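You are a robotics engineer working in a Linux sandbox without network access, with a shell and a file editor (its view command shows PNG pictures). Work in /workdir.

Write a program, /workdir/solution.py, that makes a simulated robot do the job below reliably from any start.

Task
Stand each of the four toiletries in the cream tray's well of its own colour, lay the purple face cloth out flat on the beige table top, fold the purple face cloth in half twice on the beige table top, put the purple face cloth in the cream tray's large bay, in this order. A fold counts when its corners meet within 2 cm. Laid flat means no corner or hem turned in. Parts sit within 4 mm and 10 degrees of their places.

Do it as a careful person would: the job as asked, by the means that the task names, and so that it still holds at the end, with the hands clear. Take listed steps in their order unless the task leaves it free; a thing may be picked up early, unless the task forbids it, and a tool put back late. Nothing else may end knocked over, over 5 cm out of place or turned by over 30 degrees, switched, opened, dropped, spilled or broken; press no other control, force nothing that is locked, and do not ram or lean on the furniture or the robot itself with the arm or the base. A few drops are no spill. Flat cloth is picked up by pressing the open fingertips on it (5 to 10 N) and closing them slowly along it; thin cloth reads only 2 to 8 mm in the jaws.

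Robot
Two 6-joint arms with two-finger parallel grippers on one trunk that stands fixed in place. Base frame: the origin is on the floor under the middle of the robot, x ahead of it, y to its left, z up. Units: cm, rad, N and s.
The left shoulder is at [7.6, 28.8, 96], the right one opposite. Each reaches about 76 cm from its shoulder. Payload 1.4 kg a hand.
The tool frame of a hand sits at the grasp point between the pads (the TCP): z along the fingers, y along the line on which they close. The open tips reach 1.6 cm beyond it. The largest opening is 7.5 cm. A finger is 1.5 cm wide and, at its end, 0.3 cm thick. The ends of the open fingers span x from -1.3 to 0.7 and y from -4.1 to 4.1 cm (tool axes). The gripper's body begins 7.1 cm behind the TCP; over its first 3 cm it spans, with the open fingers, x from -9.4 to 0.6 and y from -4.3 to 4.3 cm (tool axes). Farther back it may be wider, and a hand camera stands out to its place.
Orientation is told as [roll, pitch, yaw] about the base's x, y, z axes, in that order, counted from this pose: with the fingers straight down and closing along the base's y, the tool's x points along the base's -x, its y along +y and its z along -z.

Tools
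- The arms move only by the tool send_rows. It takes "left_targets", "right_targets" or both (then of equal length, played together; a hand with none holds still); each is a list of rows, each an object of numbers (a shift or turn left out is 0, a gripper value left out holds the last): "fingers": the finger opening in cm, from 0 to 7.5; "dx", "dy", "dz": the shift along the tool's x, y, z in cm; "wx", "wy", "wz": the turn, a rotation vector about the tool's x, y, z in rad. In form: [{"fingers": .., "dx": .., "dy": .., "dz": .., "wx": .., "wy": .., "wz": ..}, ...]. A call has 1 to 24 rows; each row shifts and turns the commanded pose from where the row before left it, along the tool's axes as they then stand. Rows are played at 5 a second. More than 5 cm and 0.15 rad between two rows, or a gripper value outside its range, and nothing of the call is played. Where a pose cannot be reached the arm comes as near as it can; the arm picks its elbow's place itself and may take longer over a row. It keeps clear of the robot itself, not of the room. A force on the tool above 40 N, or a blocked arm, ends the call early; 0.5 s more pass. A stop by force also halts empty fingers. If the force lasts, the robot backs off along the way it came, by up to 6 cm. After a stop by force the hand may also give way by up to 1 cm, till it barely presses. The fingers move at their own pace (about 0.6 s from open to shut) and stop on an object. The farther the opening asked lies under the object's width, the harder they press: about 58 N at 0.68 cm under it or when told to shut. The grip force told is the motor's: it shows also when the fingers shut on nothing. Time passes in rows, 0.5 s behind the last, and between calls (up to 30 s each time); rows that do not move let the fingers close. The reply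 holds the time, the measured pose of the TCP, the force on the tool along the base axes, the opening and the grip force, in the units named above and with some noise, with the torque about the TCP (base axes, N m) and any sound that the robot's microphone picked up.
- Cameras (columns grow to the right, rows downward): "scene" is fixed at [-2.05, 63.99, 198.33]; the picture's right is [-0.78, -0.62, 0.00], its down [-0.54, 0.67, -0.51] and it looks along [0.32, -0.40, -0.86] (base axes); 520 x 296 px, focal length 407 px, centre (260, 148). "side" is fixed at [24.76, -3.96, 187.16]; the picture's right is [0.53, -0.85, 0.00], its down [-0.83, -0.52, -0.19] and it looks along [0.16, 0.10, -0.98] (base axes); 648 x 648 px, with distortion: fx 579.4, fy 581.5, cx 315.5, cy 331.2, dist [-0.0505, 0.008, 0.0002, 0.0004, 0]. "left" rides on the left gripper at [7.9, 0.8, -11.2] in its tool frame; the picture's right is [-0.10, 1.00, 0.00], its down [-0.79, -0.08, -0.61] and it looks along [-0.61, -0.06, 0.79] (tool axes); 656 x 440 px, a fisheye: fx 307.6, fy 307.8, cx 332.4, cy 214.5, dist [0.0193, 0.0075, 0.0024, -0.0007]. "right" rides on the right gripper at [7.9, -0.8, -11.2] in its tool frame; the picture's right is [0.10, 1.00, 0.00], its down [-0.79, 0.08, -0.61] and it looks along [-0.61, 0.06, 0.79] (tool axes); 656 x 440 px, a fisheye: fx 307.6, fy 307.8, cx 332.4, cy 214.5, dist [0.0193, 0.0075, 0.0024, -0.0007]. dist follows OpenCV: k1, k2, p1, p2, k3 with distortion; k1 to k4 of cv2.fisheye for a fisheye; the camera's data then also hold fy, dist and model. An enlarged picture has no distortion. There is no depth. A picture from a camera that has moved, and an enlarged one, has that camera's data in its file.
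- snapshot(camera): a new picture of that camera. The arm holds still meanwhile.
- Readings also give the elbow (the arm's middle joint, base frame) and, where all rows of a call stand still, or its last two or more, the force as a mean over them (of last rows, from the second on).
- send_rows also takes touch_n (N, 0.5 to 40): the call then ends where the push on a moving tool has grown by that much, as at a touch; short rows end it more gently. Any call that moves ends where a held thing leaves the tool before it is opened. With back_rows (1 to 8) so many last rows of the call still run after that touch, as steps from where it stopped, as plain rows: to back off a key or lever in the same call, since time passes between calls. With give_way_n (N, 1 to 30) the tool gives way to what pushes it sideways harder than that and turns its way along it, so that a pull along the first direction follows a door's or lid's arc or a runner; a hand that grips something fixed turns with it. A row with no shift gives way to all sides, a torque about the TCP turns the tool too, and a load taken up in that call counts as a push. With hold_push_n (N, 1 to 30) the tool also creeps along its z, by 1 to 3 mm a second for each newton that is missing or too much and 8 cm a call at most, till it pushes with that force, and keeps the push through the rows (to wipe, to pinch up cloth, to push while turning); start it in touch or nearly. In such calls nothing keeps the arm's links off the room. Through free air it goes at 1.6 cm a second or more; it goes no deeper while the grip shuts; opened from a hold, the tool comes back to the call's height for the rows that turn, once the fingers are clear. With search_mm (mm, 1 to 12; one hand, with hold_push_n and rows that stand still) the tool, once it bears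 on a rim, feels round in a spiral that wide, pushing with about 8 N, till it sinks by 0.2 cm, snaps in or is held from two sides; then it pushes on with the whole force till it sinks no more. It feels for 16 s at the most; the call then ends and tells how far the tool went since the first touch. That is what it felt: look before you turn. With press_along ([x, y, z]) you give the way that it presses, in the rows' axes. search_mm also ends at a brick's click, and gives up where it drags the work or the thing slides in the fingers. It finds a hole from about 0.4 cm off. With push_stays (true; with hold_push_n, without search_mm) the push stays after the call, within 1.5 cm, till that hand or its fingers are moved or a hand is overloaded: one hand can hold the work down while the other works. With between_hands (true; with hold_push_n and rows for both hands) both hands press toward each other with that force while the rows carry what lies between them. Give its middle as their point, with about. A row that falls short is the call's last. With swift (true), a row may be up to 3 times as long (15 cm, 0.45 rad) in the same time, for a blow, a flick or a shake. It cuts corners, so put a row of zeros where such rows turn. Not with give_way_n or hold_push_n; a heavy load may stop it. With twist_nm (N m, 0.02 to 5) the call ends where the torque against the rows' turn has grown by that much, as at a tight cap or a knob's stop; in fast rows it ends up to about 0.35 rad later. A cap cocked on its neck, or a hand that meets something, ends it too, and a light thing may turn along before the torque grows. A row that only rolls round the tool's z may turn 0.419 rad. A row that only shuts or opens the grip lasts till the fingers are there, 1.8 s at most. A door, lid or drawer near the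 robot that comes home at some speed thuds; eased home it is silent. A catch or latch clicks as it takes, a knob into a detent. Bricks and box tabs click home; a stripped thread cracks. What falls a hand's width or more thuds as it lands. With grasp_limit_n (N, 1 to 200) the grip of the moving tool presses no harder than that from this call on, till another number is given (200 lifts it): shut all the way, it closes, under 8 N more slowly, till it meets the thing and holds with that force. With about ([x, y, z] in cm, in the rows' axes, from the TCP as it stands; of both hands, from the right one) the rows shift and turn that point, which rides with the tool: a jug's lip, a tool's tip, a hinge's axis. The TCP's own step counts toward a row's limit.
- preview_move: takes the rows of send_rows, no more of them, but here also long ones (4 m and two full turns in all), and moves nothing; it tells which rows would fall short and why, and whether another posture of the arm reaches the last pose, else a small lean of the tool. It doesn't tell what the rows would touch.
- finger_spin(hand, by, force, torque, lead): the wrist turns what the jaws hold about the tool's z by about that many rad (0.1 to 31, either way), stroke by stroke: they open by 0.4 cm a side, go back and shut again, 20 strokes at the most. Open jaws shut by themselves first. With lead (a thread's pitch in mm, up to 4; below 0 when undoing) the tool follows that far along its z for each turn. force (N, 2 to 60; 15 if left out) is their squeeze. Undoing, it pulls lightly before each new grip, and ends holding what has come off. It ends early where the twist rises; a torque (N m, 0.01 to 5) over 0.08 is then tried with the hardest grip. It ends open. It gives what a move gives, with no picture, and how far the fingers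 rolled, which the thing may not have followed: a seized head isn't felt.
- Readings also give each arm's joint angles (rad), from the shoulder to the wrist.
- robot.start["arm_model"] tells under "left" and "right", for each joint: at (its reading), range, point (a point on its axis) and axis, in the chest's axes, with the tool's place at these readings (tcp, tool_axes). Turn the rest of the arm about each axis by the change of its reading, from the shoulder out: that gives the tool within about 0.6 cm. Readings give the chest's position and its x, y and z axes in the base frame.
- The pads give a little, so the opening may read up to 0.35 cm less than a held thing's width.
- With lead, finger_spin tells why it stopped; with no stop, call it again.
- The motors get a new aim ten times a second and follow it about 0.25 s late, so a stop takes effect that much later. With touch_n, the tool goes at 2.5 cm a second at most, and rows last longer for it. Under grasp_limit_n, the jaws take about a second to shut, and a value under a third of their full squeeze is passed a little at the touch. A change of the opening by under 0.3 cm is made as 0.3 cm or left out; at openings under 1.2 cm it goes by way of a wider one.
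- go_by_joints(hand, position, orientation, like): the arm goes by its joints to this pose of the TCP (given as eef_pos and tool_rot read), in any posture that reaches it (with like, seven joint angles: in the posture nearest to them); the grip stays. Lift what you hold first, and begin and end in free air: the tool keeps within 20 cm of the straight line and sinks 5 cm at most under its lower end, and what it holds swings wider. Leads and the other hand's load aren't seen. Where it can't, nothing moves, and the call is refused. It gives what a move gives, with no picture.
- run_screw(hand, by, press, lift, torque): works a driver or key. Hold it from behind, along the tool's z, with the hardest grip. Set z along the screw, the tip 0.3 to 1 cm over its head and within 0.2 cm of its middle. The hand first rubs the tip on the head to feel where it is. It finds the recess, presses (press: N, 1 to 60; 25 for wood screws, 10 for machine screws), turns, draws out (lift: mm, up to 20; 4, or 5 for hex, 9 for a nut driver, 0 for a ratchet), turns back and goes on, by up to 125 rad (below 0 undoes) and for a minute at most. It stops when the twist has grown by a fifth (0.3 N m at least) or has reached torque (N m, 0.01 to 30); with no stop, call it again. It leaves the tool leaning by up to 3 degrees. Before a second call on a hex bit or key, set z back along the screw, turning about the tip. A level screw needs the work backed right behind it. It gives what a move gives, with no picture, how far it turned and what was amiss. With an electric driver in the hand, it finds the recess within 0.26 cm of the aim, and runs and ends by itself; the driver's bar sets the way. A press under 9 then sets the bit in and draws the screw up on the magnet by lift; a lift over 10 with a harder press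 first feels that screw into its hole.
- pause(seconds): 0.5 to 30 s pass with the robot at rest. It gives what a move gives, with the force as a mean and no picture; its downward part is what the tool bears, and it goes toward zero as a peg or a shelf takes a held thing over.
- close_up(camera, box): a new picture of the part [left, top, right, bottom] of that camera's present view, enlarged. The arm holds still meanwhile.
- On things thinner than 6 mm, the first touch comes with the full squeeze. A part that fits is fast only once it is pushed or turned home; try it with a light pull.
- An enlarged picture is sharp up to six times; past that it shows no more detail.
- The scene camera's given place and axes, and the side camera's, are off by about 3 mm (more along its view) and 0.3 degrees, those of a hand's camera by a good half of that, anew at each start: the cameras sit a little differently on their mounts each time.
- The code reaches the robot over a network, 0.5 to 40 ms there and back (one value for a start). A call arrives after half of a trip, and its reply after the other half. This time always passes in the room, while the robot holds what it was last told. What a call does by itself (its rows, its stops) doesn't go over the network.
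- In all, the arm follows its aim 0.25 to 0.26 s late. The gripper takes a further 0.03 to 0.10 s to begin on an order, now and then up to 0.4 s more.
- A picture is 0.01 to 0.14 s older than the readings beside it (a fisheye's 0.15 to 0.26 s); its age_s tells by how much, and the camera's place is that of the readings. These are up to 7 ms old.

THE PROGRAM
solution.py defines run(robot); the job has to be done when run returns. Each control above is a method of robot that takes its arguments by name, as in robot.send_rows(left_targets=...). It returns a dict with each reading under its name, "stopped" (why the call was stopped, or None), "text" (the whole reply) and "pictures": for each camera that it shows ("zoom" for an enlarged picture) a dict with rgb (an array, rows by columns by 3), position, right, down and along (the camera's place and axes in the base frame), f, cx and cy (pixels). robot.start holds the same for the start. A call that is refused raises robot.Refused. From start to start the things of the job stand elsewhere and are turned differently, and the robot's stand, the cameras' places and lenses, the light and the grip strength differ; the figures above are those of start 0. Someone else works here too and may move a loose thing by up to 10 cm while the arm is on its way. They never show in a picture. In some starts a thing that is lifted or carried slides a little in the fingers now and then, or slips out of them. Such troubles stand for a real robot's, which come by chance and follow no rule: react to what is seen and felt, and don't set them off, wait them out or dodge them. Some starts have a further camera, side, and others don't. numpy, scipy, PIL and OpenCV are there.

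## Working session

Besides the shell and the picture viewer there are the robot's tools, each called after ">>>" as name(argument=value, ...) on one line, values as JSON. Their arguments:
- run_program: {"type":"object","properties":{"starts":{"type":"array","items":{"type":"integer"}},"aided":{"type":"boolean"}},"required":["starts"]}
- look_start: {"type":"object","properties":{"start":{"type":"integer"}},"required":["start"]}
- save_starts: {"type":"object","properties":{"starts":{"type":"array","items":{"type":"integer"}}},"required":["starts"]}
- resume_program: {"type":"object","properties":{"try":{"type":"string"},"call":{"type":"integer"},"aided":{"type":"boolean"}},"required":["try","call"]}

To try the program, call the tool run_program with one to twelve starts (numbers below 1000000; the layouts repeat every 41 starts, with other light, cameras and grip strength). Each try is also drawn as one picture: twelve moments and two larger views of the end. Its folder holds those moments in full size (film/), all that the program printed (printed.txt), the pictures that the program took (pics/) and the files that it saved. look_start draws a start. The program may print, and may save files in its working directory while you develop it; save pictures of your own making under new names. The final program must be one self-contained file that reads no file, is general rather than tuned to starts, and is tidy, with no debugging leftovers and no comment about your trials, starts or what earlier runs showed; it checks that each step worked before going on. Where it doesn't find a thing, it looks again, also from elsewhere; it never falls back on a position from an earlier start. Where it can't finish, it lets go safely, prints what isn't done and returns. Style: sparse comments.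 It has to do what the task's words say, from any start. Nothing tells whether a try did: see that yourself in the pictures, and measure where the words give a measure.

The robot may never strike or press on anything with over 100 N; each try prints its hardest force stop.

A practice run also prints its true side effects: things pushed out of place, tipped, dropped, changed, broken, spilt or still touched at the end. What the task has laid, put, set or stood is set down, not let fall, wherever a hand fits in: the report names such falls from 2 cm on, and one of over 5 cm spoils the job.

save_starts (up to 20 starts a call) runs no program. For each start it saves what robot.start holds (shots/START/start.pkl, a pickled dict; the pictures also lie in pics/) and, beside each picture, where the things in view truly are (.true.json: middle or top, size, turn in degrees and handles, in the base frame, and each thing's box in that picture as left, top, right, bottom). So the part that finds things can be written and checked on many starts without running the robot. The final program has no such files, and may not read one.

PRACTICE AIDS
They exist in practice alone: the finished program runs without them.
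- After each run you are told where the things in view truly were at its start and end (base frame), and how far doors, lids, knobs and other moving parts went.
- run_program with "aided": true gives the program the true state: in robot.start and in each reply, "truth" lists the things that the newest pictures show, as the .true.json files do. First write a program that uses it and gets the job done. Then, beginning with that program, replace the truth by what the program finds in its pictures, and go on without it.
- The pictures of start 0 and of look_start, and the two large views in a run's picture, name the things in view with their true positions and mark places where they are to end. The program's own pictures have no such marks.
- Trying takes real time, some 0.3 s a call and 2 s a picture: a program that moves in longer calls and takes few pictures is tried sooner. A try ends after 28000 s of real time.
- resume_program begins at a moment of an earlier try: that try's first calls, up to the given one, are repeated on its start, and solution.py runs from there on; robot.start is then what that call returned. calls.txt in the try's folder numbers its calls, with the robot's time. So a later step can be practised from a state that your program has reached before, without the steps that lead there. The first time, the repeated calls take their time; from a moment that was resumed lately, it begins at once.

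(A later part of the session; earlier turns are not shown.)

```bash
cd /workdir; cat src/k_fold.py src/l_job.py src/m_run.py
```

```text
def near_and_far(corners):
    """A rectangle's corners as [[near left, near right], [far left, far right]]."""
    pairs = corners[np.argsort(corners[:, 0])].reshape(2, 2, 2)
    return np.array([pair[np.argsort(-pair[:, 1])] for pair in pairs])


class Folder:
    """Folds the flat cloth toward the robot, then sideways, and carries it to the bay."""
    INSET, WIDE = 2.3, 3.75
    # The second fold shortens the outer layer. The first makes up for half of that by pinching askew, which shifts its layers sideways.
    TWIST, OFFSETS = rad([-20, 20]), (-0.7, -0.85)
    HANG = [(-19, 91.5), (-12.5, 84.7), (-7, 79.7), (-2, 76.7), (0, 76.0)]
    # The second fold: its radius, its distance from the lower hems when the hems meet, and the fingertips' last height.
    RADIUS, LOWER, LAST = 1.9, 14.85, 76.8
    GRIP, BEFORE = 7.2, 6.0
    ARCH = [(0.05, 77.2), (0.2, 81.5), (0.4, 85), (0.58, 86), (0.78, 84.5), (0.92, 81.5), (1, LAST + 2.5)]
    LIFT = [(0.5, 78), (2, 83), (4, 90)]
    LAY = [(7, 89.4), (6, 84.4), (3, 80), (1, 77.4), (0, 76.2)]

    def __init__(self, hands):
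        self.hands, self.bot, self.world = hands, hands.bot, hands.world

    def first_fold_plan(self, outline, place):
        """({arm: (place to pinch, tool axes)}, the cloth's corners, the fold's last pose, the side to lift next);
        None if the cloth lies unhandily."""
        hands, corners = self.hands, near_and_far(outline.box()[0])
        middles = corners.mean(0)
        ahead, half = -left_of(unit(middles[0] - middles[1])), norm(middles[0] - middles[1]) / 2 - self.INSET
        plans = []
        for x, side in itertools.product((45.5, 44.0, 42.5), (0, 1)):
            if side == 0 and any(plan[0] < 3 for plan in plans):
                break
            end, closing, options = np.array([x, place[1], 0.0]), bearing(ahead) + self.TWIST[side], []
            for arm, outward in zip(self.bot.arms, (1, -1)):
                xy = middles.mean(0) + outward * half * left_of(ahead) + self.OFFSETS[0] * ahead
                options.append([])
                for face in (1, -1):
                    cost = hands.leans(arm, xy, toward(closing), face, [(0, 74.5, 0, self.WIDE), (0, 81, 0, self.WIDE)])
                    cost += hands.leans(arm, placed(end, [0, outward * half]), toward(end[2]), face, [(s, z, 0, self.WIDE) for s, z in self.HANG[::2]])
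                    options[-1] += [(c, xy, tool(closing + face * np.pi / 2, lean)) for c, lean in zip(cost, LEANS) if np.isfinite(c)]
            for pair in sorted(itertools.product(*options), key=lambda pair: pair[0][0] + pair[1][0]):
                spots = {arm: option[1:] for arm, option in zip(self.bot.arms, pair)}
                if hands.apart({arm: by_tip(lifted(xy, 75), R) for arm, (xy, R) in spots.items()}) > 4.0:
                    folded = placed(end, np.array([[-14, 14.7], [-14, -14.7], [1, -14.7], [1, 14.7]]))
                    cost = min((plan[0] for plan in self.second_fold_plans(folded, side)), default=9)
                    plans.append((cost + 0.2 * (pair[0][0] + pair[1][0]), spots, corners, end, side))
                    break
        return min(plans, key=lambda plan: plan[0])[1:] if plans else None

    def first_fold(self, spots, corners, end, side):
        """Lifts the cloth by the middles of two hems, so that it hangs double, and lays it down so."""
        bot, hands = self.bot, self.hands
        ahead, views = unit((corners[1] - corners[0]).sum(0)), hands.hover(spots)
        for k, arm in enumerate(bot.arms):
            (near, far), inward = corners[:, k], (2 * k - 1) * left_of(ahead)
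            shifts = [hem_shift(views[arm], xy, way) for xy, way in ((near + 5.5 * inward, ahead), (far + 5.5 * inward, -ahead), ((near + far) / 2, inward))]
            a, b, c = (shift or 0.0 for shift in shifts)
            trace('middle', bot, arm.name, shifts)
            if shifts.count(None) > 1 or abs(a + b) > 1.5:
                raise Trouble('the cloth has shifted')
            spots[arm] = (near + far) / 2 + ((a - b) / 2 + self.OFFSETS[k != side]) * ahead + (c + self.INSET) * inward, spots[arm][1]
        trace('mid', bot, spots, ahead)
        if hands.close_on(spots, self.WIDE):
            raise Trouble('the fingers catch no cloth')
        trace('mid', bot, spots, ahead)
        start = np.r_[(bot.left.tip + bot.right.tip)[:2] / 2, bearing(bot.left.tip - bot.right.tip) - np.pi / 2]
        half = norm(bot.left.tip - bot.right.tip) / 2 + 0.2

        def through(stops):
            return {arm: [by_tip(lifted(placed(pose, [s, outward * half]), z), turn((pose[2] - start[2] - self.TWIST[side]) * UP) @ spots[arm][1])
                          for pose, s, z in stops] for arm, outward in zip(bot.arms, (1, -1))}

        hands.carry(through([(start, 0, 78), (start, 0, self.HANG[0][1]), (end, *self.HANG[0])]), rest=3)
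        hands.carry(through([(end, *stop) for stop in self.HANG[1:]]), 2.0, rest=1)
        bot.grip(bot.arms, 5.0)
        bot.rise({arm: arm.pose[0][2] + 7 for arm in bot.arms}, step=2.5)

    def second_fold_plans(self, corners, side):
        """(cost, arm, place on the hem to lift, way to the other hem, that hem's corners, tool axes), the best first."""
        hands, plans = self.hands, []
        start, end = near_and_far(corners).transpose(1, 0, 2)[[side, 1 - side]]
        scoop = hands.SCOOPS[2]
        edge, way = start[0] + self.GRIP * unit(start[1] - start[0]), unit((end - start).sum(0))
        for arm in self.bot.arms:
            for cost, R in hands.edge_axes(arm, [(edge + scoop.start * way, way)], scoop.opening, scoop.rolls[0]):
                last = hands.reaching(arm, lifted(end.mean(0) - 3 * way, 76.8), facing(R))
                if last and math.cos(facing(R)) > 0 and arm.room(*last, 6.0) > 0.2:
                    plans.append((cost + math.acos(min(-last[1][2, 2], 1)), arm, edge, way, end, R))
        stowing = self.stow_plans(np.r_[end, ((start + end) / 2)[::-1]], end[0]) if plans else []
        return sorted([(cost + (0.5 * stowing[0][0] if stowing else 3), *rest) for cost, *rest in plans], key=lambda plan: plan[0])

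    def second_fold(self, plan):
        """Carries one short hem over to the other in an arch, and comes again till the fold lies midway."""
        bot, hands = self.bot, self.hands
        _, arm, edge, way, end, R = plan
        bot.make_way(arm, edge, end[0])
        hands.scoop(arm, edge, way, R, 2)
        start, yaw, along = arm.tip[:2], facing(arm.pose[1]), unit(end[1] - end[0])
        goal, arch = end[0] + self.GRIP * along - self.BEFORE * way, self.ARCH

        def through(stops):
            return {arm: [hands.carrying(arm, lifted(start + t * (goal - start), z), yaw) for t, z in stops]}

        hem = 0.0
        for attempt in range(4):
            hands.carry(through(arch), rest=2)
            seen = hem_and_fold(bot.look(arm), end[0], -way, along, self.RADIUS)
            if seen is None:
                break
            hem = hem if attempt else seen[0]
            excess = np.clip(seen[1] - hem - self.LOWER, -2, ((end[0] - goal) @ way - 3.0) / 1.5)
            trace('lower', bot, {arm: seen[1] - hem}, {arm: (arm.tip[:2] - end[0]) @ -way}, seen[0])
            if -0.45 < excess < 0.25 or attempt == 3:
                break
            goal = goal + 1.5 * excess * way
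            arch = [(0.85, 82), (0.6, 85), *self.ARCH[2:]] if excess < 0 else self.ARCH[-2:]
        hands.carry(through([(1, self.LAST)]), rest=1)
        hands.slip_out(arm, 3 * way, 6.0)

    def stow_plans(self, corners, open_corner):
        """(cost, arm, place on an open hem, inward, tool axes, the same for the bay with the hand's roll there), the best first."""
        hands, kit, plans = self.hands, self.world.pose('kit'), []
        start, finish, opening, rolls, _ = hands.SCOOPS[4]
        k, centre, bay = norm(corners - open_corner).argmin(), corners.mean(0), placed(kit, [BAY_X, 0])
        arms = [arm for arm in self.bot.arms if norm(bay - arm.kin.base) < 62]
        for arm, j, side in itertools.product(arms, (k - 1, (k + 1) % 4), (1, -1)):
            along = unit(corners[j] - corners[k])
            edge = corners[k] + 6.5 * along
            inward = left_of(along) * np.sign(left_of(along) @ (centre - edge))
            stops = [(start, z, rolls[0], opening) for z in (75.5, 81)] + [(finish + s, z, rolls[1], 1) for s, z in self.LIFT]
            taking = hands.leans(arm, edge, inward, side, stops)
            for quarter, roll in itertools.product((1, -1), rad([30, 20, 10])) if np.isfinite(taking).any() else ():
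                body = toward(kit[2] + quarter * np.pi / 2)
                end = bay - 1.3 * body - (centre - edge) @ left_of(inward) * left_of(body)
                laying = hands.leans(arm, end, body, side, [(s, z, roll, 3) for s, z in self.LAY[::2] + [(-6, 76.6), (-6, 81)]])
                cost = taking[:, None] + laying + np.abs(LEANS[:, None] - LEANS) + 3 * (rad(30) - roll) + 0.5 * (abs(inward[0]) < 0.7)
                if np.isfinite(cost.min()):
                    R, bay_R = (tool(bearing(way) + side * np.pi / 2, LEANS[i]) for way, i in zip((inward, body), divmod(cost.argmin(), len(LEANS))))
                    plans.append((cost.min(), arm, edge, inward, R, end, body, rolled(bay_R, body, roll)))
        return sorted(plans, key=lambda plan: plan[0])

    def stow(self, plan):
        """Carries the stack by an open hem, lays it out along the bay and strokes that hem flat."""
        bot, hands, kit = self.bot, self.hands, self.world.pose('kit')
        _, arm, edge, inward, R, end, body, bay_R = plan

        def along(xy, way, axes, stops):
            return [by_tip(lifted(xy + s * way, z), axes) for s, z in stops]

        bot.make_way(arm, edge, end)
        hands.scoop(arm, edge, inward, R, 4)
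        lift = along(arm.tip[:2], inward, rolled(R, inward, hands.SCOOPS[4].rolls[1]), self.LIFT)
        up, down = (arm.column(arm.kin.inverse(*pose)[0], np.array([95, 98, 101])) for pose in (lift[-1], *along(end, body, bay_R, self.LAY[:1])))
        over = np.linspace(up[-1], down[-1], 12)
        hands.carry({arm: lift + list(zip(*arm.kin.forward(np.r_[up[:-1], over])[:2]))}, 3.0, 2)
        bot.look(arm)
        moved = self.world.pose('kit')
        shift, turned = placed(moved, within(kit, end)) - end, wrap(moved[2] - kit[2])
        end, body, bay_R = end + shift, toward(bearing(body) + turned), turn(turned * UP) @ bay_R
        down = [(p + lifted(shift, 0), axes) for p, axes in zip(*arm.kin.forward(down[::-1])[:2])]
        hands.carry({arm: down + along(end, body, bay_R, self.LAY)}, 2.0, 1)
        trace('laid', bot, {arm: end})
        hands.slip_out(arm, -3 * body, 5.0)


class RedTray:
    """Slides the emptied red tray out of the cloth's way, and back."""

    def __init__(self, hands):
        self.hands, self.bot, self.world = hands, hands.bot, hands.world
        self.home, self.slides = None, 0

    def make_room(self, outline):
        """Slides the tray toward the table's edge or along it, if the cloth's place gains by that; tells whether it did."""
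        world = self.world
        if 'red' not in world.known or self.slides > 5:
            return False
        pose = world.pose('red')
        self.home = pose if self.home is None else self.home
        score, square = best_place(self.bot, pose)[0], pose[2] - wrap(pose[2], np.pi / 2)
        limit = min(world.pose('table')[1] - TABLE_SIZE[1] / 2 + 4.8, pose[1])
        goals = [[pose[0], y, square] for y in np.linspace(pose[1], limit, 6)[1:]] + [[x, pose[1], square] for x in (64, 67)]
        gains = [(best_place(self.bot, goal)[0] - score - 0.015 * norm(goal - pose), goal) for goal in np.array(goals)
                 if all(box_distance(within(at, outline.ring), RED_HALF).min() > 0 for at in np.linspace(pose, goal, 8)[1:]) and self.grips(goal)]
        gain, goal = max(gains, key=lambda g: g[0], default=(0, None))
        if gain > 0.45:
            self.slides += 1
            self.slide(goal)
        return gain > 0.45

    def put_back(self):
        """True once the tray is seen where it stood."""
        if self.home is None:
            return True
        self.bot.watch({self.bot.right: self.world.pose('red')[:2]})
        pose = self.world.pose('red')
        if norm(pose[:2] - self.home[:2]) < 2.0 and abs(wrap(pose[2] - self.home[2], np.pi / 2)) < 0.2:
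            return True
        self.slide(self.home)
        return False

    def grips(self, goal):
        """(cost, place on the rim, tool axes) for each grip that can slide the tray to `goal`."""
        world, options = self.world, []
        for outward in circle(4):
            rim = outward * (RED_HALF - 0.25)
            spots = [(placed(at, rim), at[:2] - placed(at, outward)) for at in (world.pose('red'), goal)]
            if min(world.on_table(xy) for xy, _ in spots) > 3:
                options += [(cost + 0.5 * spots[0][1][1], rim, R) for cost, R in self.hands.edge_axes(self.bot.right, spots, 3.0, ignore=['red'])]
        return options

    def slide(self, goal):
        bot, hands, world, arm = self.bot, self.hands, self.world, self.bot.right
        pose = world.pose('red')
        goal = np.r_[goal[:2], pose[2] + wrap(goal[2] - pose[2], np.pi / 2)]
        _, rim, R = min(self.grips(goal), key=lambda option: option[0], default=[None] * 3)
        if rim is None:
            raise Trouble('the red tray cannot be gripped')
        view = hands.hover({arm: (placed(pose, rim), R)})[arm]
        seen = world.pose('red')
        if norm(seen[:2] - pose[:2]) > 2 or abs(seen[2] - pose[2]) > 0.2:
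            raise Trouble('the red tray has moved')
        xy = placed(seen, rim)
        bot.play({arm: [by_tip(lifted(xy, z), R) for z in (77.5, 75.5, 74.5)]}, step=2.0, fingers=3.0, rest=1)
        bot.grip([arm], 0.0)
        trace('rim', bot, arm.opening, arm.tip, xy, view.confirms)
        if not 0.1 < arm.opening < 1.2:
            raise Trouble('the fingers missed the red tray')
        grip, z = within(seen, arm.tip), arm.tip[2] + 0.15
        way = [by_tip(lifted(placed(at, grip), z), turn((at[2] - seen[2]) * UP) @ R) for at in np.linspace(seen, goal, 6)[1:]]
        bot.play({arm: way}, step=1.5, rest=2)
        world.put('red', goal)
        hands.release([arm])
        bot.look(arm)


class Cloth:
    """Takes the cloth from flat over the two folds into the bay, and starts over where a look shows a step has failed."""

    def __init__(self, bot, centre):
        self.bot, self.world, self.hands = bot, bot.world, ClothHands(bot)
        self.flattener, self.folder, self.tray = Flattener(self.hands), Folder(self.hands), RedTray(self.hands)
        self.centre = centre
        self.folds, self.side, self.open_corners = 0, 0, np.zeros((0, 2))
        self.stowed, self.nudges = False, 0

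    def look(self):
        z = FLOOR_Z + 1.5 if self.stowed else TABLE_Z + 0.3
        outline = None if self.centre is None else self.hands.observe(self.centre, z)
        views = self.bot.scan()
        while outline is None:
            view = next(views, None)
            if view is None:
                raise Hopeless('the cloth is not found')
            glimpse = Outline([view], view.origin, 60)
            if glimpse.found:
                outline = self.hands.observe(glimpse.centre, z)
        self.centre = outline.centre
        return outline

    @staticmethod
    def folds_shown(outline):
        """How often the cloth is folded in half, if its outline is a clean rectangle of such a size; else None."""
        corners, gaps = outline.box()
        lengths = np.sort(norm(corners - np.roll(corners, 1, 0)))
        whole, half = np.abs(lengths - CLOTH_SIDE) < 1.5, np.abs(lengths - CLOTH_SIDE / 2 - 0.9) < 2.2
        trace('shape', None, lengths, gaps, outline.area / CLOTH_SIDE ** 2)
        if whole.all() and gaps.max() < 0.9 and outline.area > 0.95 * CLOTH_SIDE ** 2:
            return 0
        if half[:2].all() and np.abs(lengths[2:] - CLOTH_SIDE - 0.8).max() < 2.2 and gaps.max() < 2.0:
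            return 1
        return 2 if half.all() and gaps.max() < 2.4 else None

    def in_bay(self, outline):
        local = within(self.world.pose('kit'), outline.centre) - [BAY_X, 0]
        return abs(local[0]) < 5 and abs(local[1]) < 10

    def inspect(self, outline):
        corners = outline.box()[0]
        spots = []
        for xy in self.open_corners:
            k = norm(corners - xy).argmin()
            spots.append((corners[k], unit(unit(corners[k] - corners[k - 1]) + unit(corners[k] - corners[k - 3]))))
        try:
            self.hands.peek(spots)
        except Trouble:
            pass
        return True

    def settle_in_bay(self, outline):
        """True if the stack is clear of the bay's walls; else slides it toward the middle."""
        kit = self.world.pose('kit')
        local = within(kit, outline.ring) - [BAY_X, 0]
        low, high = np.percentile(local, [3, 97], axis=0)
        over = np.maximum(high, -low) - BAY_HALF
        trace('bay', None, low, high)
        if over.max() < 0.3 or self.nudges == 3:
            return self.inspect(outline)
        self.nudges += 1
        self.hands.slide(outline.centre, placed(kit, -np.clip((low + high) / 2, -3, 3) * (over > -1)) - kit[:2], FLOOR_Z + 2.4)
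        return False

    def fold_once(self, outline, place):
        plan = self.folder.first_fold_plan(outline, place)
        if plan:
            end, self.side = plan[2:]
            self.folds, self.open_corners = 1, placed(end, np.array([[-14, 14.7], [-14, -14.7]]))
            self.folder.first_fold(*plan)
            self.centre = placed(end, [-7, 0])
        return plan

    def fold_twice(self, outline):
        corners = outline.box()[0]
        plans = self.folder.second_fold_plans(corners, self.side) or self.folder.second_fold_plans(corners, 1 - self.side)
        if plans:
            end = plans[0][4]
            self.folder.second_fold(plans[0])
            self.folds, self.open_corners, self.centre = 2, end[:1], (outline.centre + end.mean(0)) / 2
        return plans

    def stow(self, outline):
        plans = self.folder.stow_plans(outline.box()[0], self.open_corners[0])
        if plans:
            self.folder.stow(plans[0])
            _, _, edge, inward, _, end, body, _ = plans[0]
            self.open_corners = placed(np.r_[end - 6.5 * body, bearing(body)], within(np.r_[edge, bearing(inward)], self.open_corners))
            self.stowed, self.centre = True, placed(self.world.pose('kit'), [BAY_X, 0])
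        return plans

    def step(self):
        """Does the next thing; True once the cloth lies folded in the bay."""
        self.hands.let_go()
        outline = self.look()
        shown = self.folds_shown(outline)
        trace('stage', self.bot, self.folds, shown, self.side)
        self.stowed = self.in_bay(outline)
        if self.stowed and self.folds == 2:
            return self.settle_in_bay(outline)
        if not self.folds and self.tray.make_room(outline):
            return False
        place = best_place(self.bot, self.world.pose('red') if 'red' in self.world.known else None)[1]
        if shown == 0 and self.fold_once(outline, place):
            return False
        if shown == 1 and self.folds and self.inspect(outline) and self.fold_twice(outline):
            return False
        if shown == 2 and self.folds == 2 and self.inspect(outline) and self.stow(outline):
            return False
        if self.folds:
            self.flattener.begin(self.open_corners)
        layered, self.folds = shown or self.folds * (outline.area < 0.62 * CLOTH_SIDE ** 2 / max(self.folds, 1)), 0
        self.centre = self.flattener.advance(outline, place, layered)
        return False


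def persist(step, tries):
    """Repeats a step till it gets through and reports nothing left to do."""
    for _ in range(tries):
        try:
            if step() is not False:
                return True
        except (Trouble, ValueError, IndexError, np.linalg.LinAlgError) as trouble:
            trace('trouble', None, trouble)
        except Hopeless as reason:
            print(reason)
            break
    return False


CLOTH_STEPS = 36


def run(robot):
    bot = Bot(robot)
    toiletries = Toiletries(bot)
    persist(toiletries.survey, 3)
    stood = persist(toiletries.step, 40)
    persist(toiletries.free_hands, 6)
    trace('bottles', bot)

    bot.world.berth = 0.5
    cloth = Cloth(bot, np.median(toiletries.cloth, 0) if len(toiletries.cloth) else None)
    if not persist(cloth.step, CLOTH_STEPS):
        print('Not done: the cloth does not lie folded twice in the bay.')
    persist(cloth.hands.let_go, 3)
    if not persist(cloth.tray.put_back, 5):
        print('Not done: the red tray is not back in its place.')
    persist(cloth.hands.let_go, 3)

    bot.world.berth = 0.0
    if not (stood and persist(toiletries.step, 12)):
        persist(toiletries.free_hands, 6)
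        print('Not done: not seen standing in its well:', ', '.join(sorted(set(TOILETRIES) - bot.world.filled)) or 'unchecked')
    for arm in bot.arms:
        persist(lambda: bot.park(arm), 2)
```

```bash
cd /workdir; cat src/h_outline.py src/i_hands.py
```

```text
class Corner:
    """A point of the cloth's outline: its place, the ways along its two edges and how far these run straight."""

    def __init__(self, ring, seen, k, step):
        def stretch(sign, start, end):
            return ring[(k + sign * np.arange(round(start / step), round(end / step) + 1)) % len(ring)]

        lines = []
        for sign in (1, -1):
            points = stretch(sign, 0.8, 3.6)
            way = np.linalg.svd(points - points.mean(0))[2][0]
            lines.append((points.mean(0), way * np.sign(way @ (points[-1] - points[0]))))
        (a, u), (b, v) = lines
        self.edges, self.inward = np.array([u, v]), unit(u + v)
        self.angle = math.acos(np.clip(u @ v, -1, 1))
        apex = a + u * np.linalg.lstsq(np.c_[u, -v], b - a, rcond=1e-3)[0][0]
        self.blunt = norm(ring - apex).min()
        self.at = apex if self.blunt < 0.6 else ring[k]
        self.runs = []
        for sign in (1, -1):
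            points = stretch(sign, 0.8, 32) - self.at
            bulge = np.abs(np.tril(left_of(unit(points)) @ points.T)).max(1)
            self.runs.append(norm(points[np.argmax(np.r_[bulge > 0.3 + 0.025 * norm(points), True]) - 1]))
        self.seen = seen[(k + np.arange(-8, 9)) % len(ring)].mean() > 0.7

    @property
    def squareness(self):
        """About 1 for one of the cloth's own corners lying free, less for the end of a fold."""
        right = math.exp(-((self.angle - np.pi / 2) / 0.3) ** 2)
        return right * (0.5 + 0.25 * np.minimum(np.array(self.runs) / 10, 1).sum()) / (1 + (self.blunt / 0.8) ** 2)


class Outline:
    """The cloth's outline on the table top, merged from some views."""
    CELL, STEP = 0.15, 0.2

    def __init__(self, views, centre, half=36.0, z=TABLE_Z + 0.3):
        self.views = views
        self.origin = np.asarray(centre[:2]) - half
        cells = self.origin + self.CELL * np.stack(np.mgrid[:2 * half / self.CELL, :2 * half / self.CELL], -1)
        cloth, bare = np.zeros((2,) + cells.shape[:2], bool)
        for view in views:
            purple = view.colour('purple')
            clear = ~purple & ~view.hidden & (view.table | view.colour('red') | ~view.by_fingers) & (view.value > 30)
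            close = norm(cells - view.origin[:2]) < 1.9 * (view.origin[2] - z)
            found = view.at(blur(np.dstack([purple, clear]), 0.7), lifted(cells, z)) > 0.5
            cloth |= found[..., 0] & close
            bare |= found[..., 1] & close
        parts = blobs(grown(grown(cloth & ~bare, -1), 1), 20 / self.CELL ** 2)
        self.found, self.corners = bool(parts), []
        if not parts:
            return
        self.mask = ndimage.binary_fill_holes(parts[0])
        self.area, self.centre = self.mask.sum() * self.CELL ** 2, cells[self.mask].mean(0)
        pixels = max(cv2.findContours(self.mask.astype(np.uint8), cv2.RETR_EXTERNAL, cv2.CHAIN_APPROX_NONE)[0], key=len)[:, 0, ::-1]
        seen = grown(bare & ~self.mask, 5)[tuple(pixels.T)]
        ring = ndimage.gaussian_filter1d(cells[tuple(pixels.T)], 1.2, axis=0, mode='wrap')
        length = np.r_[0, np.cumsum(norm(np.diff(ring, axis=0)))]
        even = np.arange(0, length[-1], self.STEP)
        self.ring = np.stack([np.interp(even, length, c) for c in ring.T], -1)
        self.seen = np.interp(even, length, seen) > 0.5
        ahead, back = (np.roll(self.ring, k, 0) - self.ring for k in (-10, 10))
        bend = wrap(bearing(ahead) - bearing(-back))
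        bend *= np.sign(bend.sum())
        peaks = np.nonzero((bend == ndimage.maximum_filter1d(bend, 21, mode='wrap')) & (bend > 0.6))[0]
        self.corners = [c for c in (Corner(self.ring, self.seen, k, self.STEP) for k in peaks) if c.seen]

    def nearest(self, xy, within):
        near = [c for c in self.corners if norm(c.at - xy) < within]
        return min(near, key=lambda c: norm(c.at - xy), default=None)

    def box(self):
        """The rectangle that fits best, as its four corners, and how far the outline strays from it near each of them."""
        (x, y), size, angle = cv2.minAreaRect(self.ring.astype(np.float32))
        pose, half = np.array([x, y, rad(angle)]), np.array(size) / 2
        local = within(pose, self.ring)
        side = np.argmin(np.c_[half - local, half + local], 1)
        lines = []
        for k in range(4):
            points = self.ring[side == k] if (side == k).sum() > 5 else self.ring
            vx, vy, px, py = cv2.fitLine(points.astype(np.float32), cv2.DIST_HUBER, 0.2, 0.01, 0.01).ravel()
            lines.append((np.array([-vy, vx]), vx * py - vy * px))
        corners = np.array([np.linalg.lstsq(np.array([a[0], b[0]]), np.array([a[1], b[1]]), rcond=1e-3)[0]
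                            for a, b in zip(lines, lines[1:] + lines[:1])], float)
        return corners, norm(corners[:, None] - self.ring).min(1)


def hem_shift(view, edge, inward):
    """How far inward of `edge` a close view shows the cloth's outline; None if it shows none there."""
    close = Outline([view], edge, 12)
    if not close.found:
        return None
    local = within(np.r_[edge, bearing(inward)], close.ring[close.seen])
    local = local[(np.abs(local[:, 0]) < 3.5) & (np.abs(local[:, 1]) < 4.5)]
    return np.median(local[:, 0]) if len(local) > 8 else None


def hem_and_fold(view, corner, way, along, radius):
    """How far from a corner of the lower layer its hem and a fold of this radius lie; None if the view hides the fold."""
    close = Outline([view], corner + 7 * (way + along), 22)
    if not close.found:
        return None
    u, v = (close.ring - corner) @ way, (close.ring - corner) @ along
    straight = close.seen & (np.abs(np.roll(u, 4) - np.roll(u, -4)) < 0.6) & (v > 0.5) & (v < 8)
    hem, fold = u[straight & (u > -0.5) & (u < 3)], u[straight & (np.abs(u - 16) < 6)]
    if len(fold) < 6:
        return None
    slope = (np.median(fold) - (view.origin[:2] - corner) @ way) / (view.origin[2] - TABLE_Z)
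    return np.median(hem) if len(hem) > 5 else 0.0, np.median(fold) - slope * (radius - 0.3) - radius * (math.hypot(1, slope) - 1)


LEANS = rad(np.arange(-15, 41, 5))
# How far inside a hem the jaws' middle starts and ends, their opening, the hand's roll before and after, and how deep it is aimed.
Scoop = collections.namedtuple('Scoop', 'start end opening rolls depth')


def awkwardness(lean, gap):
    """What it costs a hand on the table top to lean so and to have only this much room."""
    return np.where(gap > 0.1, np.maximum(lean, -3 * lean) + 0.5 / (np.clip(gap, 0.1, 1.5) + 0.3), np.inf)


def aimed(heading, lean, yaw):
    """Fingers leaning toward `heading`, and turned about themselves to face `yaw`."""
    return tool(heading, lean) @ turn(np.asarray(heading - yaw)[..., None] * UP)


def rolled(R, inward, roll):
    """Tool axes tipped so that the fingers point `inward` by this angle."""
    return turn(-roll * lifted(left_of(inward), 0)) @ R


def yielding(arm, xy, depth):
    """How far the soft arm slides outward when it is aimed `depth` under the table top."""
    return 0.022 * depth * (norm(xy - arm.kin.base) - 20) * unit(xy - arm.kin.base)


class ClothHands:
    """Looks at the cloth, pinches it, carries it and lets it go."""
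    OPEN, EMPTY = 3.5, 0.135
    SCOOPS = {2: Scoop(0.5, 3.0, 5.0, rad([8, 14]), 1.5), 4: Scoop(2.3, 2.3, 7.0, rad([14, 20]), 1.0)}

    def __init__(self, bot):
        self.bot, self.world = bot, bot.world

    def viewpoint(self, arm, centre, aside):
        """(cost, pose) from which this hand's camera takes in the cloth about `centre`."""
        side = np.sign(arm.kin.base[1])
        back, shift, yaw, lean = (a.ravel() for a in np.meshgrid([22, 18, 27, 33], np.array([0, 6, 13, -6]), rad([0, 20, 40, -15]), rad([20, 30])))
        yaw = -side * (yaw + 0.012 * aside)
        R = tool(yaw, lean)
        eye = centre + np.c_[-back, side * (aside + shift)]
        p = lifted(eye, 101.0) - (R @ CAMERA) * [1, 1, 0]
        cost = np.abs(back - 22 - 25 * (lean - 0.35)) / 10 + np.abs(shift) / 10 + np.abs(yaw - bearing(centre - eye) * 0.4) + lean
        cost[(arm.room(p, R, self.OPEN, elbow=0.7) < 2) | (norm(p[:, :2] - arm.kin.base) < 17)] = np.inf
        return cost.min(), (p[cost.argmin()], R[cost.argmin()])

    def observe(self, centre, z):
        """The cloth's whole outline at the height z, looked for about `centre`; None if it is not there."""
        bot, views, target = self.bot, [], centre
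        for aside in (17, 22, 13):
            options = {arm: self.viewpoint(arm, target, aside) for arm in bot.arms}
            if max(cost for cost, _ in options.values()) > 2.2:
                arm = min(bot.arms, key=lambda a: norm(target - a.kin.base))
                options = {arm: self.viewpoint(arm, target, 14 - aside)}
                if not np.isfinite(options[arm][0]):
                    options[arm] = 0, bot.lookout(arm, target, ahead=aside)
                bot.make_way(arm, options[arm][1][0])
            bot.go({arm: pose for arm, (_, pose) in options.items()}, fingers=7.5, rest=2)
            views += [bot.look(arm) for arm in options]
            outline = Outline(views, centre, z=z)
            if not outline.found:
                return None
            trace('outline', bot, outline)
            if outline.seen.mean() > 0.93:
                break
            centre = outline.centre
            target = (centre + outline.ring[~outline.seen].mean(0)) / 2
        return outline

    def pinch_axes(self, arm, xy, yaw=None, low=74.5):
        """(cost, tool axes) for a pinch at `xy` with both fingertips level, facing `yaw` or the reverse if possible."""
        heading = arm.heading(xy)
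        wanted = heading if yaw is None else heading + wrap(yaw - heading, np.pi)
        yaws, leans = (a.ravel() for a in np.meshgrid(wanted + rad([0, -12, 12, -25, 25, -45, 45, -70, 70]), LEANS))
        R = tool(yaws, leans)
        gap = np.min([arm.room(*by_tip(lifted(xy, z), R), self.OPEN, elbow=elbow) for z, elbow in ((low, 1.0), (81, 0.8))], 0)
        cost = awkwardness(leans, gap) + np.abs(yaws - wanted) - 0.28
        return cost.min(), R[cost.argmin()]

    def edge_axes(self, arm, spots, opening, roll=0.0, ignore=()):
        """(cost, level tool axes at the first spot) for each of the two ways to close across an edge
        that passes through the spots, [(xy, inward), ...]."""
        turns, leans = np.meshgrid([np.pi / 2, -np.pi / 2], LEANS)
        gap, low = 9.0, 74.5 + opening / 2 * math.sin(roll)
        for xy, inward in spots:
            R = rolled(tool(bearing(inward) + turns, leans), inward, roll)
            for z, elbow in ((low, 1.0), (81, 0.8)):
                gap = np.minimum(gap, arm.room(*by_tip(lifted(xy, z), R), opening, ignore, elbow))
        yaws = bearing(spots[0][1]) + turns
        cost = awkwardness(leans, gap) + 0.25 * np.abs(wrap(yaws - arm.heading(spots[0][0])))
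        return [(cost[k, j], tool(yaws[k, j], leans[k, j])) for j, k in enumerate(cost.argmin(0)) if np.isfinite(cost[k, j])]

    def leans(self, arm, xy, inward, side, stops):
        """What each of the LEANS costs a hand that closes across a hem and passes the stops, (way inward, height, roll, opening)."""
        yaw, gap = bearing(inward) + side * np.pi / 2, np.full(len(LEANS), 9.0)
        for s, z, roll, opening in stops:
            if gap.max() > 0.1:
                pose = by_tip(lifted(xy + s * inward, z), rolled(tool(yaw, LEANS), inward, roll))
                gap = np.minimum(gap, arm.room(*pose, opening, elbow=1.0 if z < 80 else 0.8))
        return awkwardness(LEANS, gap) + 0.15 * abs(wrap(yaw - arm.heading(xy)))

    def peek_pose(self, arm, corner, outward, slant=0.3):
        """(cost, pose) from which the hand's camera sees a corner closely and from outside, `slant` off the vertical."""
        swing, away, lean, z = (a.ravel() for a in np.meshgrid(rad([0, -15, 15, -30, 30, -45, 45, -70, 70]), [3, 0, 6, -2.3], rad([0, 12, 24]), [81.0, 84, 88]))
        yaw = bearing(-outward) + swing
        p, R = by_tip(lifted(corner - away[:, None] * toward(yaw), z), tool(yaw, lean))
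        eye = p + R @ CAMERA - lifted(corner, TABLE_Z + 1)
        cost = np.abs(swing) + 2 * np.abs(np.arctan2(norm(eye[:, :2]), eye[:, 2]) - slant) + (z - 81) / 15 + 0.3 * lean
        cost[arm.room(p, R, 7.5, flying=True) < 1] = np.inf
        return cost.min(), (p[cost.argmin()], R[cost.argmin()])

    def peek(self, corners):
        """Enlarged views of corners, [(xy, outward), ...]."""
        bot, views = self.bot, []
        choices = [min(((*self.peek_pose(arm, *corner), arm) for arm in bot.arms), key=lambda choice: choice[0]) for corner in corners]
        if not all(np.isfinite(cost) for cost, _, _ in choices):
            raise Trouble('a corner cannot be looked at')
        together = len({arm for _, _, arm in choices}) == 2
        if together:
            bot.go({arm: pose for _, pose, arm in choices}, fingers=7.5, rest=2)
        for (xy, outward), (_, pose, arm) in zip(corners, choices):
            if not together:
                bot.make_way(arm, xy)
                bot.go({arm: pose}, fingers=7.5, rest=2)
            views.append(bot.enlarge(arm, lifted(xy - 2 * outward, TABLE_Z + 1), 6.0))
            trace('peek', bot, views[-1], xy, outward)
        return views

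    def apart(self, poses):
        """The clearance between the two hands at these poses."""
        (a, ra), (b, rb) = (arm.balls(arm.kin.inverse(p, R)[0], self.OPEN) for arm, (p, R) in poses.items())
        return (norm(a[:, None] - b) - ra[:, None] - rb).min()

    def hover(self, spots, opening=7.5):
        """Takes the hands over their spots, {arm: (xy, tool axes)}, and gives their views."""
        bot = self.bot
        goals = {arm: by_tip(lifted(xy, 81.0), R) for arm, (xy, R) in spots.items()}
        if len(goals) == 1:
            bot.make_way(*goals.keys(), *(g[0] for g in goals.values()))
        if any(arm.room(*pose, opening) < 0.5 for arm, pose in goals.items()):
            opening = self.OPEN
        bot.go(goals, fingers=opening, rest=2)
        return {arm: bot.look(arm) for arm in goals}

    def close_on(self, spots, opening=OPEN, lightly=0.0):
        """Presses the open fingertips on the cloth and shuts them. Gives the hands that caught nothing."""
        bot = self.bot
        depths = {arm: min(1.7, 1.7 * (norm(xy - arm.kin.base) / 45) ** 2 - lightly) if lightly else 1.7 for arm, (xy, _) in spots.items()}
        bot.play({arm: [by_tip(lifted(xy, 77.0), R)] for arm, (xy, R) in spots.items()}, step=2.5, fingers=opening, rest=1)
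        bot.play({arm: [by_tip(lifted(xy, 75.2), R), by_tip(lifted(xy, 74.3), R), by_tip(lifted(xy - yielding(arm, xy, depths[arm]), TABLE_Z - depths[arm]), R)]
                  for arm, (xy, R) in spots.items()}, step=1.5, rest=1, press=True)
        bot.grip(spots, 0.0)
        trace('pinch', bot, spots)
        return [arm for arm in spots if arm.opening < self.EMPTY]

    def pinch(self, corners, inset=2.0, lightly=0.0):
        """Pinches the cloth at its corners, {arm: (corner, tool axes)}. Gives the corners as they were last seen."""
        bot, todo, corners = self.bot, list(corners), dict(corners)
        for attempt in range(4):
            spots = {arm: (corners[arm][0].at + inset * corners[arm][0].inward, corners[arm][1]) for arm in todo}
            if attempt:
                bot.grip(todo, self.OPEN)
                bot.rise({arm: arm.pose[0][2] + 6.5 for arm in todo})
                for arm, (xy, R) in spots.items():
                    spots[arm] = xy, self.along_weave(arm, corners[arm][0], xy, R)
                    bot.play({arm: [by_tip(lifted(xy, 81.0), spots[arm][1])]}, fingers=7.5, rest=2)
            views = {arm: bot.look(arm) for arm in todo} if attempt else self.hover(spots)
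            for arm, view in views.items():
                old, R = corners[arm][0], spots[arm][1]
                close = Outline([view], old.at, 16)
                corner = close.nearest(old.at, 3.0) if close.found else None
                trace('close', bot, arm, close, old, corner)
                if corner is None and not (close.found and norm(close.ring - old.at).min() < 1.5):
                    raise Trouble('the cloth has shifted')
                corners[arm] = corner or old, R
                spots[arm] = corners[arm][0].at + (inset + 0.3 * attempt) * corners[arm][0].inward, R
            todo = self.close_on(spots, lightly=lightly * (attempt < 2))
            if not todo:
                return {arm: corner for arm, (corner, _) in corners.items()}
        raise Trouble('the fingers catch no cloth')

    def along_weave(self, arm, corner, xy, R):
        """Other axes than R that close along an edge of the corner, as the cloth pleats best that way; R if there are none."""
        other = self.bot.other(arm)
        for edge in sorted(corner.edges, key=lambda edge: abs(abs(wrap(bearing(edge) - facing(R), np.pi)) - 1.0)):
            cost, axes = self.pinch_axes(arm, xy, bearing(edge))
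            if np.isfinite(cost) and self.apart({arm: by_tip(lifted(xy, 76), axes), other: other.pose}) > 3:
                return axes
        return R

    def scoop(self, arm, edge, inward, R, layers):
        """Takes hold of all layers at a hem: one finger presses on them while the other comes in along the table top."""
        bot, (start, end, opening, rolls, depth) = self.bot, self.SCOOPS[layers]
        view = self.hover({arm: (edge + start * inward, rolled(R, inward, rolls[0]))})[arm]
        shift = hem_shift(view, edge, inward)
        if shift is None:
            raise Trouble('the cloth has shifted')

        def pose(width, z):
            roll = math.asin(min(opening * math.sin(rolls[0]) / max(width, 1), math.sin(rolls[1])))
            xy = edge + (shift + end + (start - end) * width / opening) * inward
            return by_tip(lifted(xy - yielding(arm, xy, max(TABLE_Z - z, 0)), z + max(width, 1) / 2 * math.sin(roll)), rolled(R, inward, roll))

        bot.play({arm: [pose(opening, 78.2)]}, step=2.5, fingers=opening, rest=1)
        for z in TABLE_Z - depth * np.array([1, 0.5, 0.1]):
            widths = np.linspace(min(arm.opening, opening), 0, 9)
            down = [pose(widths[0], level) for level in (75.4, 74.4, z)]
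            done = (bot.play({arm: down[2 * (arm.tip[2] < 76):]}, step=1.5, rest=1, press=True)
                    and bot.play({arm: [pose(w, z) for w in widths[1:]]}, fingers=widths, rest=3, press=True))
            if done:
                break
        trace('scoop', bot, {arm: (edge + shift * inward, inward, R)})
        if not done or not 0.3 < arm.opening < 2.5:
            self.slip_out(arm, -2 * inward, opening)
            raise Trouble('the fingers did not get all layers')

    def reaching(self, arm, tip, yaw):
        """The pose with the fingertips at `tip`, facing `yaw`, that leans the least; None if there is none."""
        heading, leans = arm.heading(tip), np.arange(0, 1.0, 0.03)
        p, R = by_tip(tip, aimed(heading, leans, heading + np.clip(wrap(yaw - heading), -1.85, 1.85)))
        q, margin = arm.kin.inverse(p, R)
        good = (margin > 0.16) & (q[:, 2] > (0.95 if tip[2] < 80 else 0.8))
        return (p[good.argmax()], R[good.argmax()]) if good.any() else None

    def carrying(self, arm, tip, yaw):
        """Like `reaching`, but gives up some of the yaw or of the distance where need be."""
        tip, heading = np.asarray(tip, float), arm.heading(tip)
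        for short, share in itertools.product(np.arange(0, 7.0), (1, 0.6, 0)):
            pose = self.reaching(arm, tip - lifted(short * toward(heading), 0), heading + share * wrap(yaw - heading))
            if pose:
                return pose
        raise Trouble(f'the {arm.name} hand does not reach that far')

    def carry(self, ways, step=2.5, rest=0):
        """Moves hands that hold cloth through their poses, {arm: [pose, ...]}."""
        for _ in range(4):
            if self.bot.play(ways, step=step, rest=rest, press=True) or any(arm.opening < self.EMPTY for arm in ways):
                break
            if self.bot.forced:
                raise Trouble(f'stopped with the cloth: {self.bot.stopped}')
            done = min(np.argmin([norm(p - arm.pose[0]) for p, _ in way]) for arm, way in ways.items())
            ways = {arm: way[min(done + ('short' in self.bot.stopped), len(way) - 1):] for arm, way in ways.items()}
        if any(arm.opening < self.EMPTY for arm in ways):
            raise Trouble('the cloth has left the fingers')

    def release(self, arms):
        self.bot.grip(arms, self.OPEN)
        self.bot.rise({arm: arm.pose[0][2] + 7 for arm in arms}, step=2.5)

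    def slip_out(self, arm, way, opening):
        """Lets go of a scooped hem, drawing the lower finger from under it."""
        p, R = arm.pose
        share = next((s for s in (1, 0.6, 0.3) if arm.room(p + lifted(s * way, 0), R, opening, elbow=0.6) > 0.2), 0)
        self.bot.move(arm, p + lifted(share * way, 0), fingers=opening, rest=2)
        self.bot.rise({arm: arm.pose[0][2] + 7}, step=2.5)

    def slide(self, xy, way, top):
        """Presses the open fingertips on a stack of this height and slides it along."""
        bot = self.bot
        cost, R, arm = min(((*self.pinch_axes(arm, xy, bearing(way), top), arm) for arm in bot.arms), key=lambda option: option[0])
        if not np.isfinite(cost):
            raise Trouble('the cloth cannot be reached')
        self.hover({arm: (xy, R)})
        stops = [(xy, top + 1.5), (xy, top - 2.0), (xy + way, top - 2.0)]
        bot.play({arm: [by_tip(lifted(at, z), R) for at, z in stops]}, step=1.0, fingers=self.OPEN, rest=2)
        bot.rise({arm: arm.pose[0][2] + 7}, step=2.5)

    def let_go(self):
        """Lays down whatever a failed step has left in the fingers."""
        arms = [arm for arm in self.bot.arms if arm.opening < 2.0]
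        holding = [arm for arm in arms if arm.opening >= self.EMPTY and arm.tip[2] > 79]
        ways = {}
        for arm in holding:
            for z in (76.0, 80.0, 88.0):
                pose = self.reaching(arm, lifted([max(arm.tip[0] - 0.4 * (arm.tip[2] - z), 31), arm.tip[1]], z), facing(arm.pose[1]))
                if pose and arm.room(*pose, self.OPEN) > 0.3:
                    ways[arm] = [pose]
                    break
        if ways:
            self.bot.play(ways, step=2.5)
        if arms:
            self.release(arms)
```

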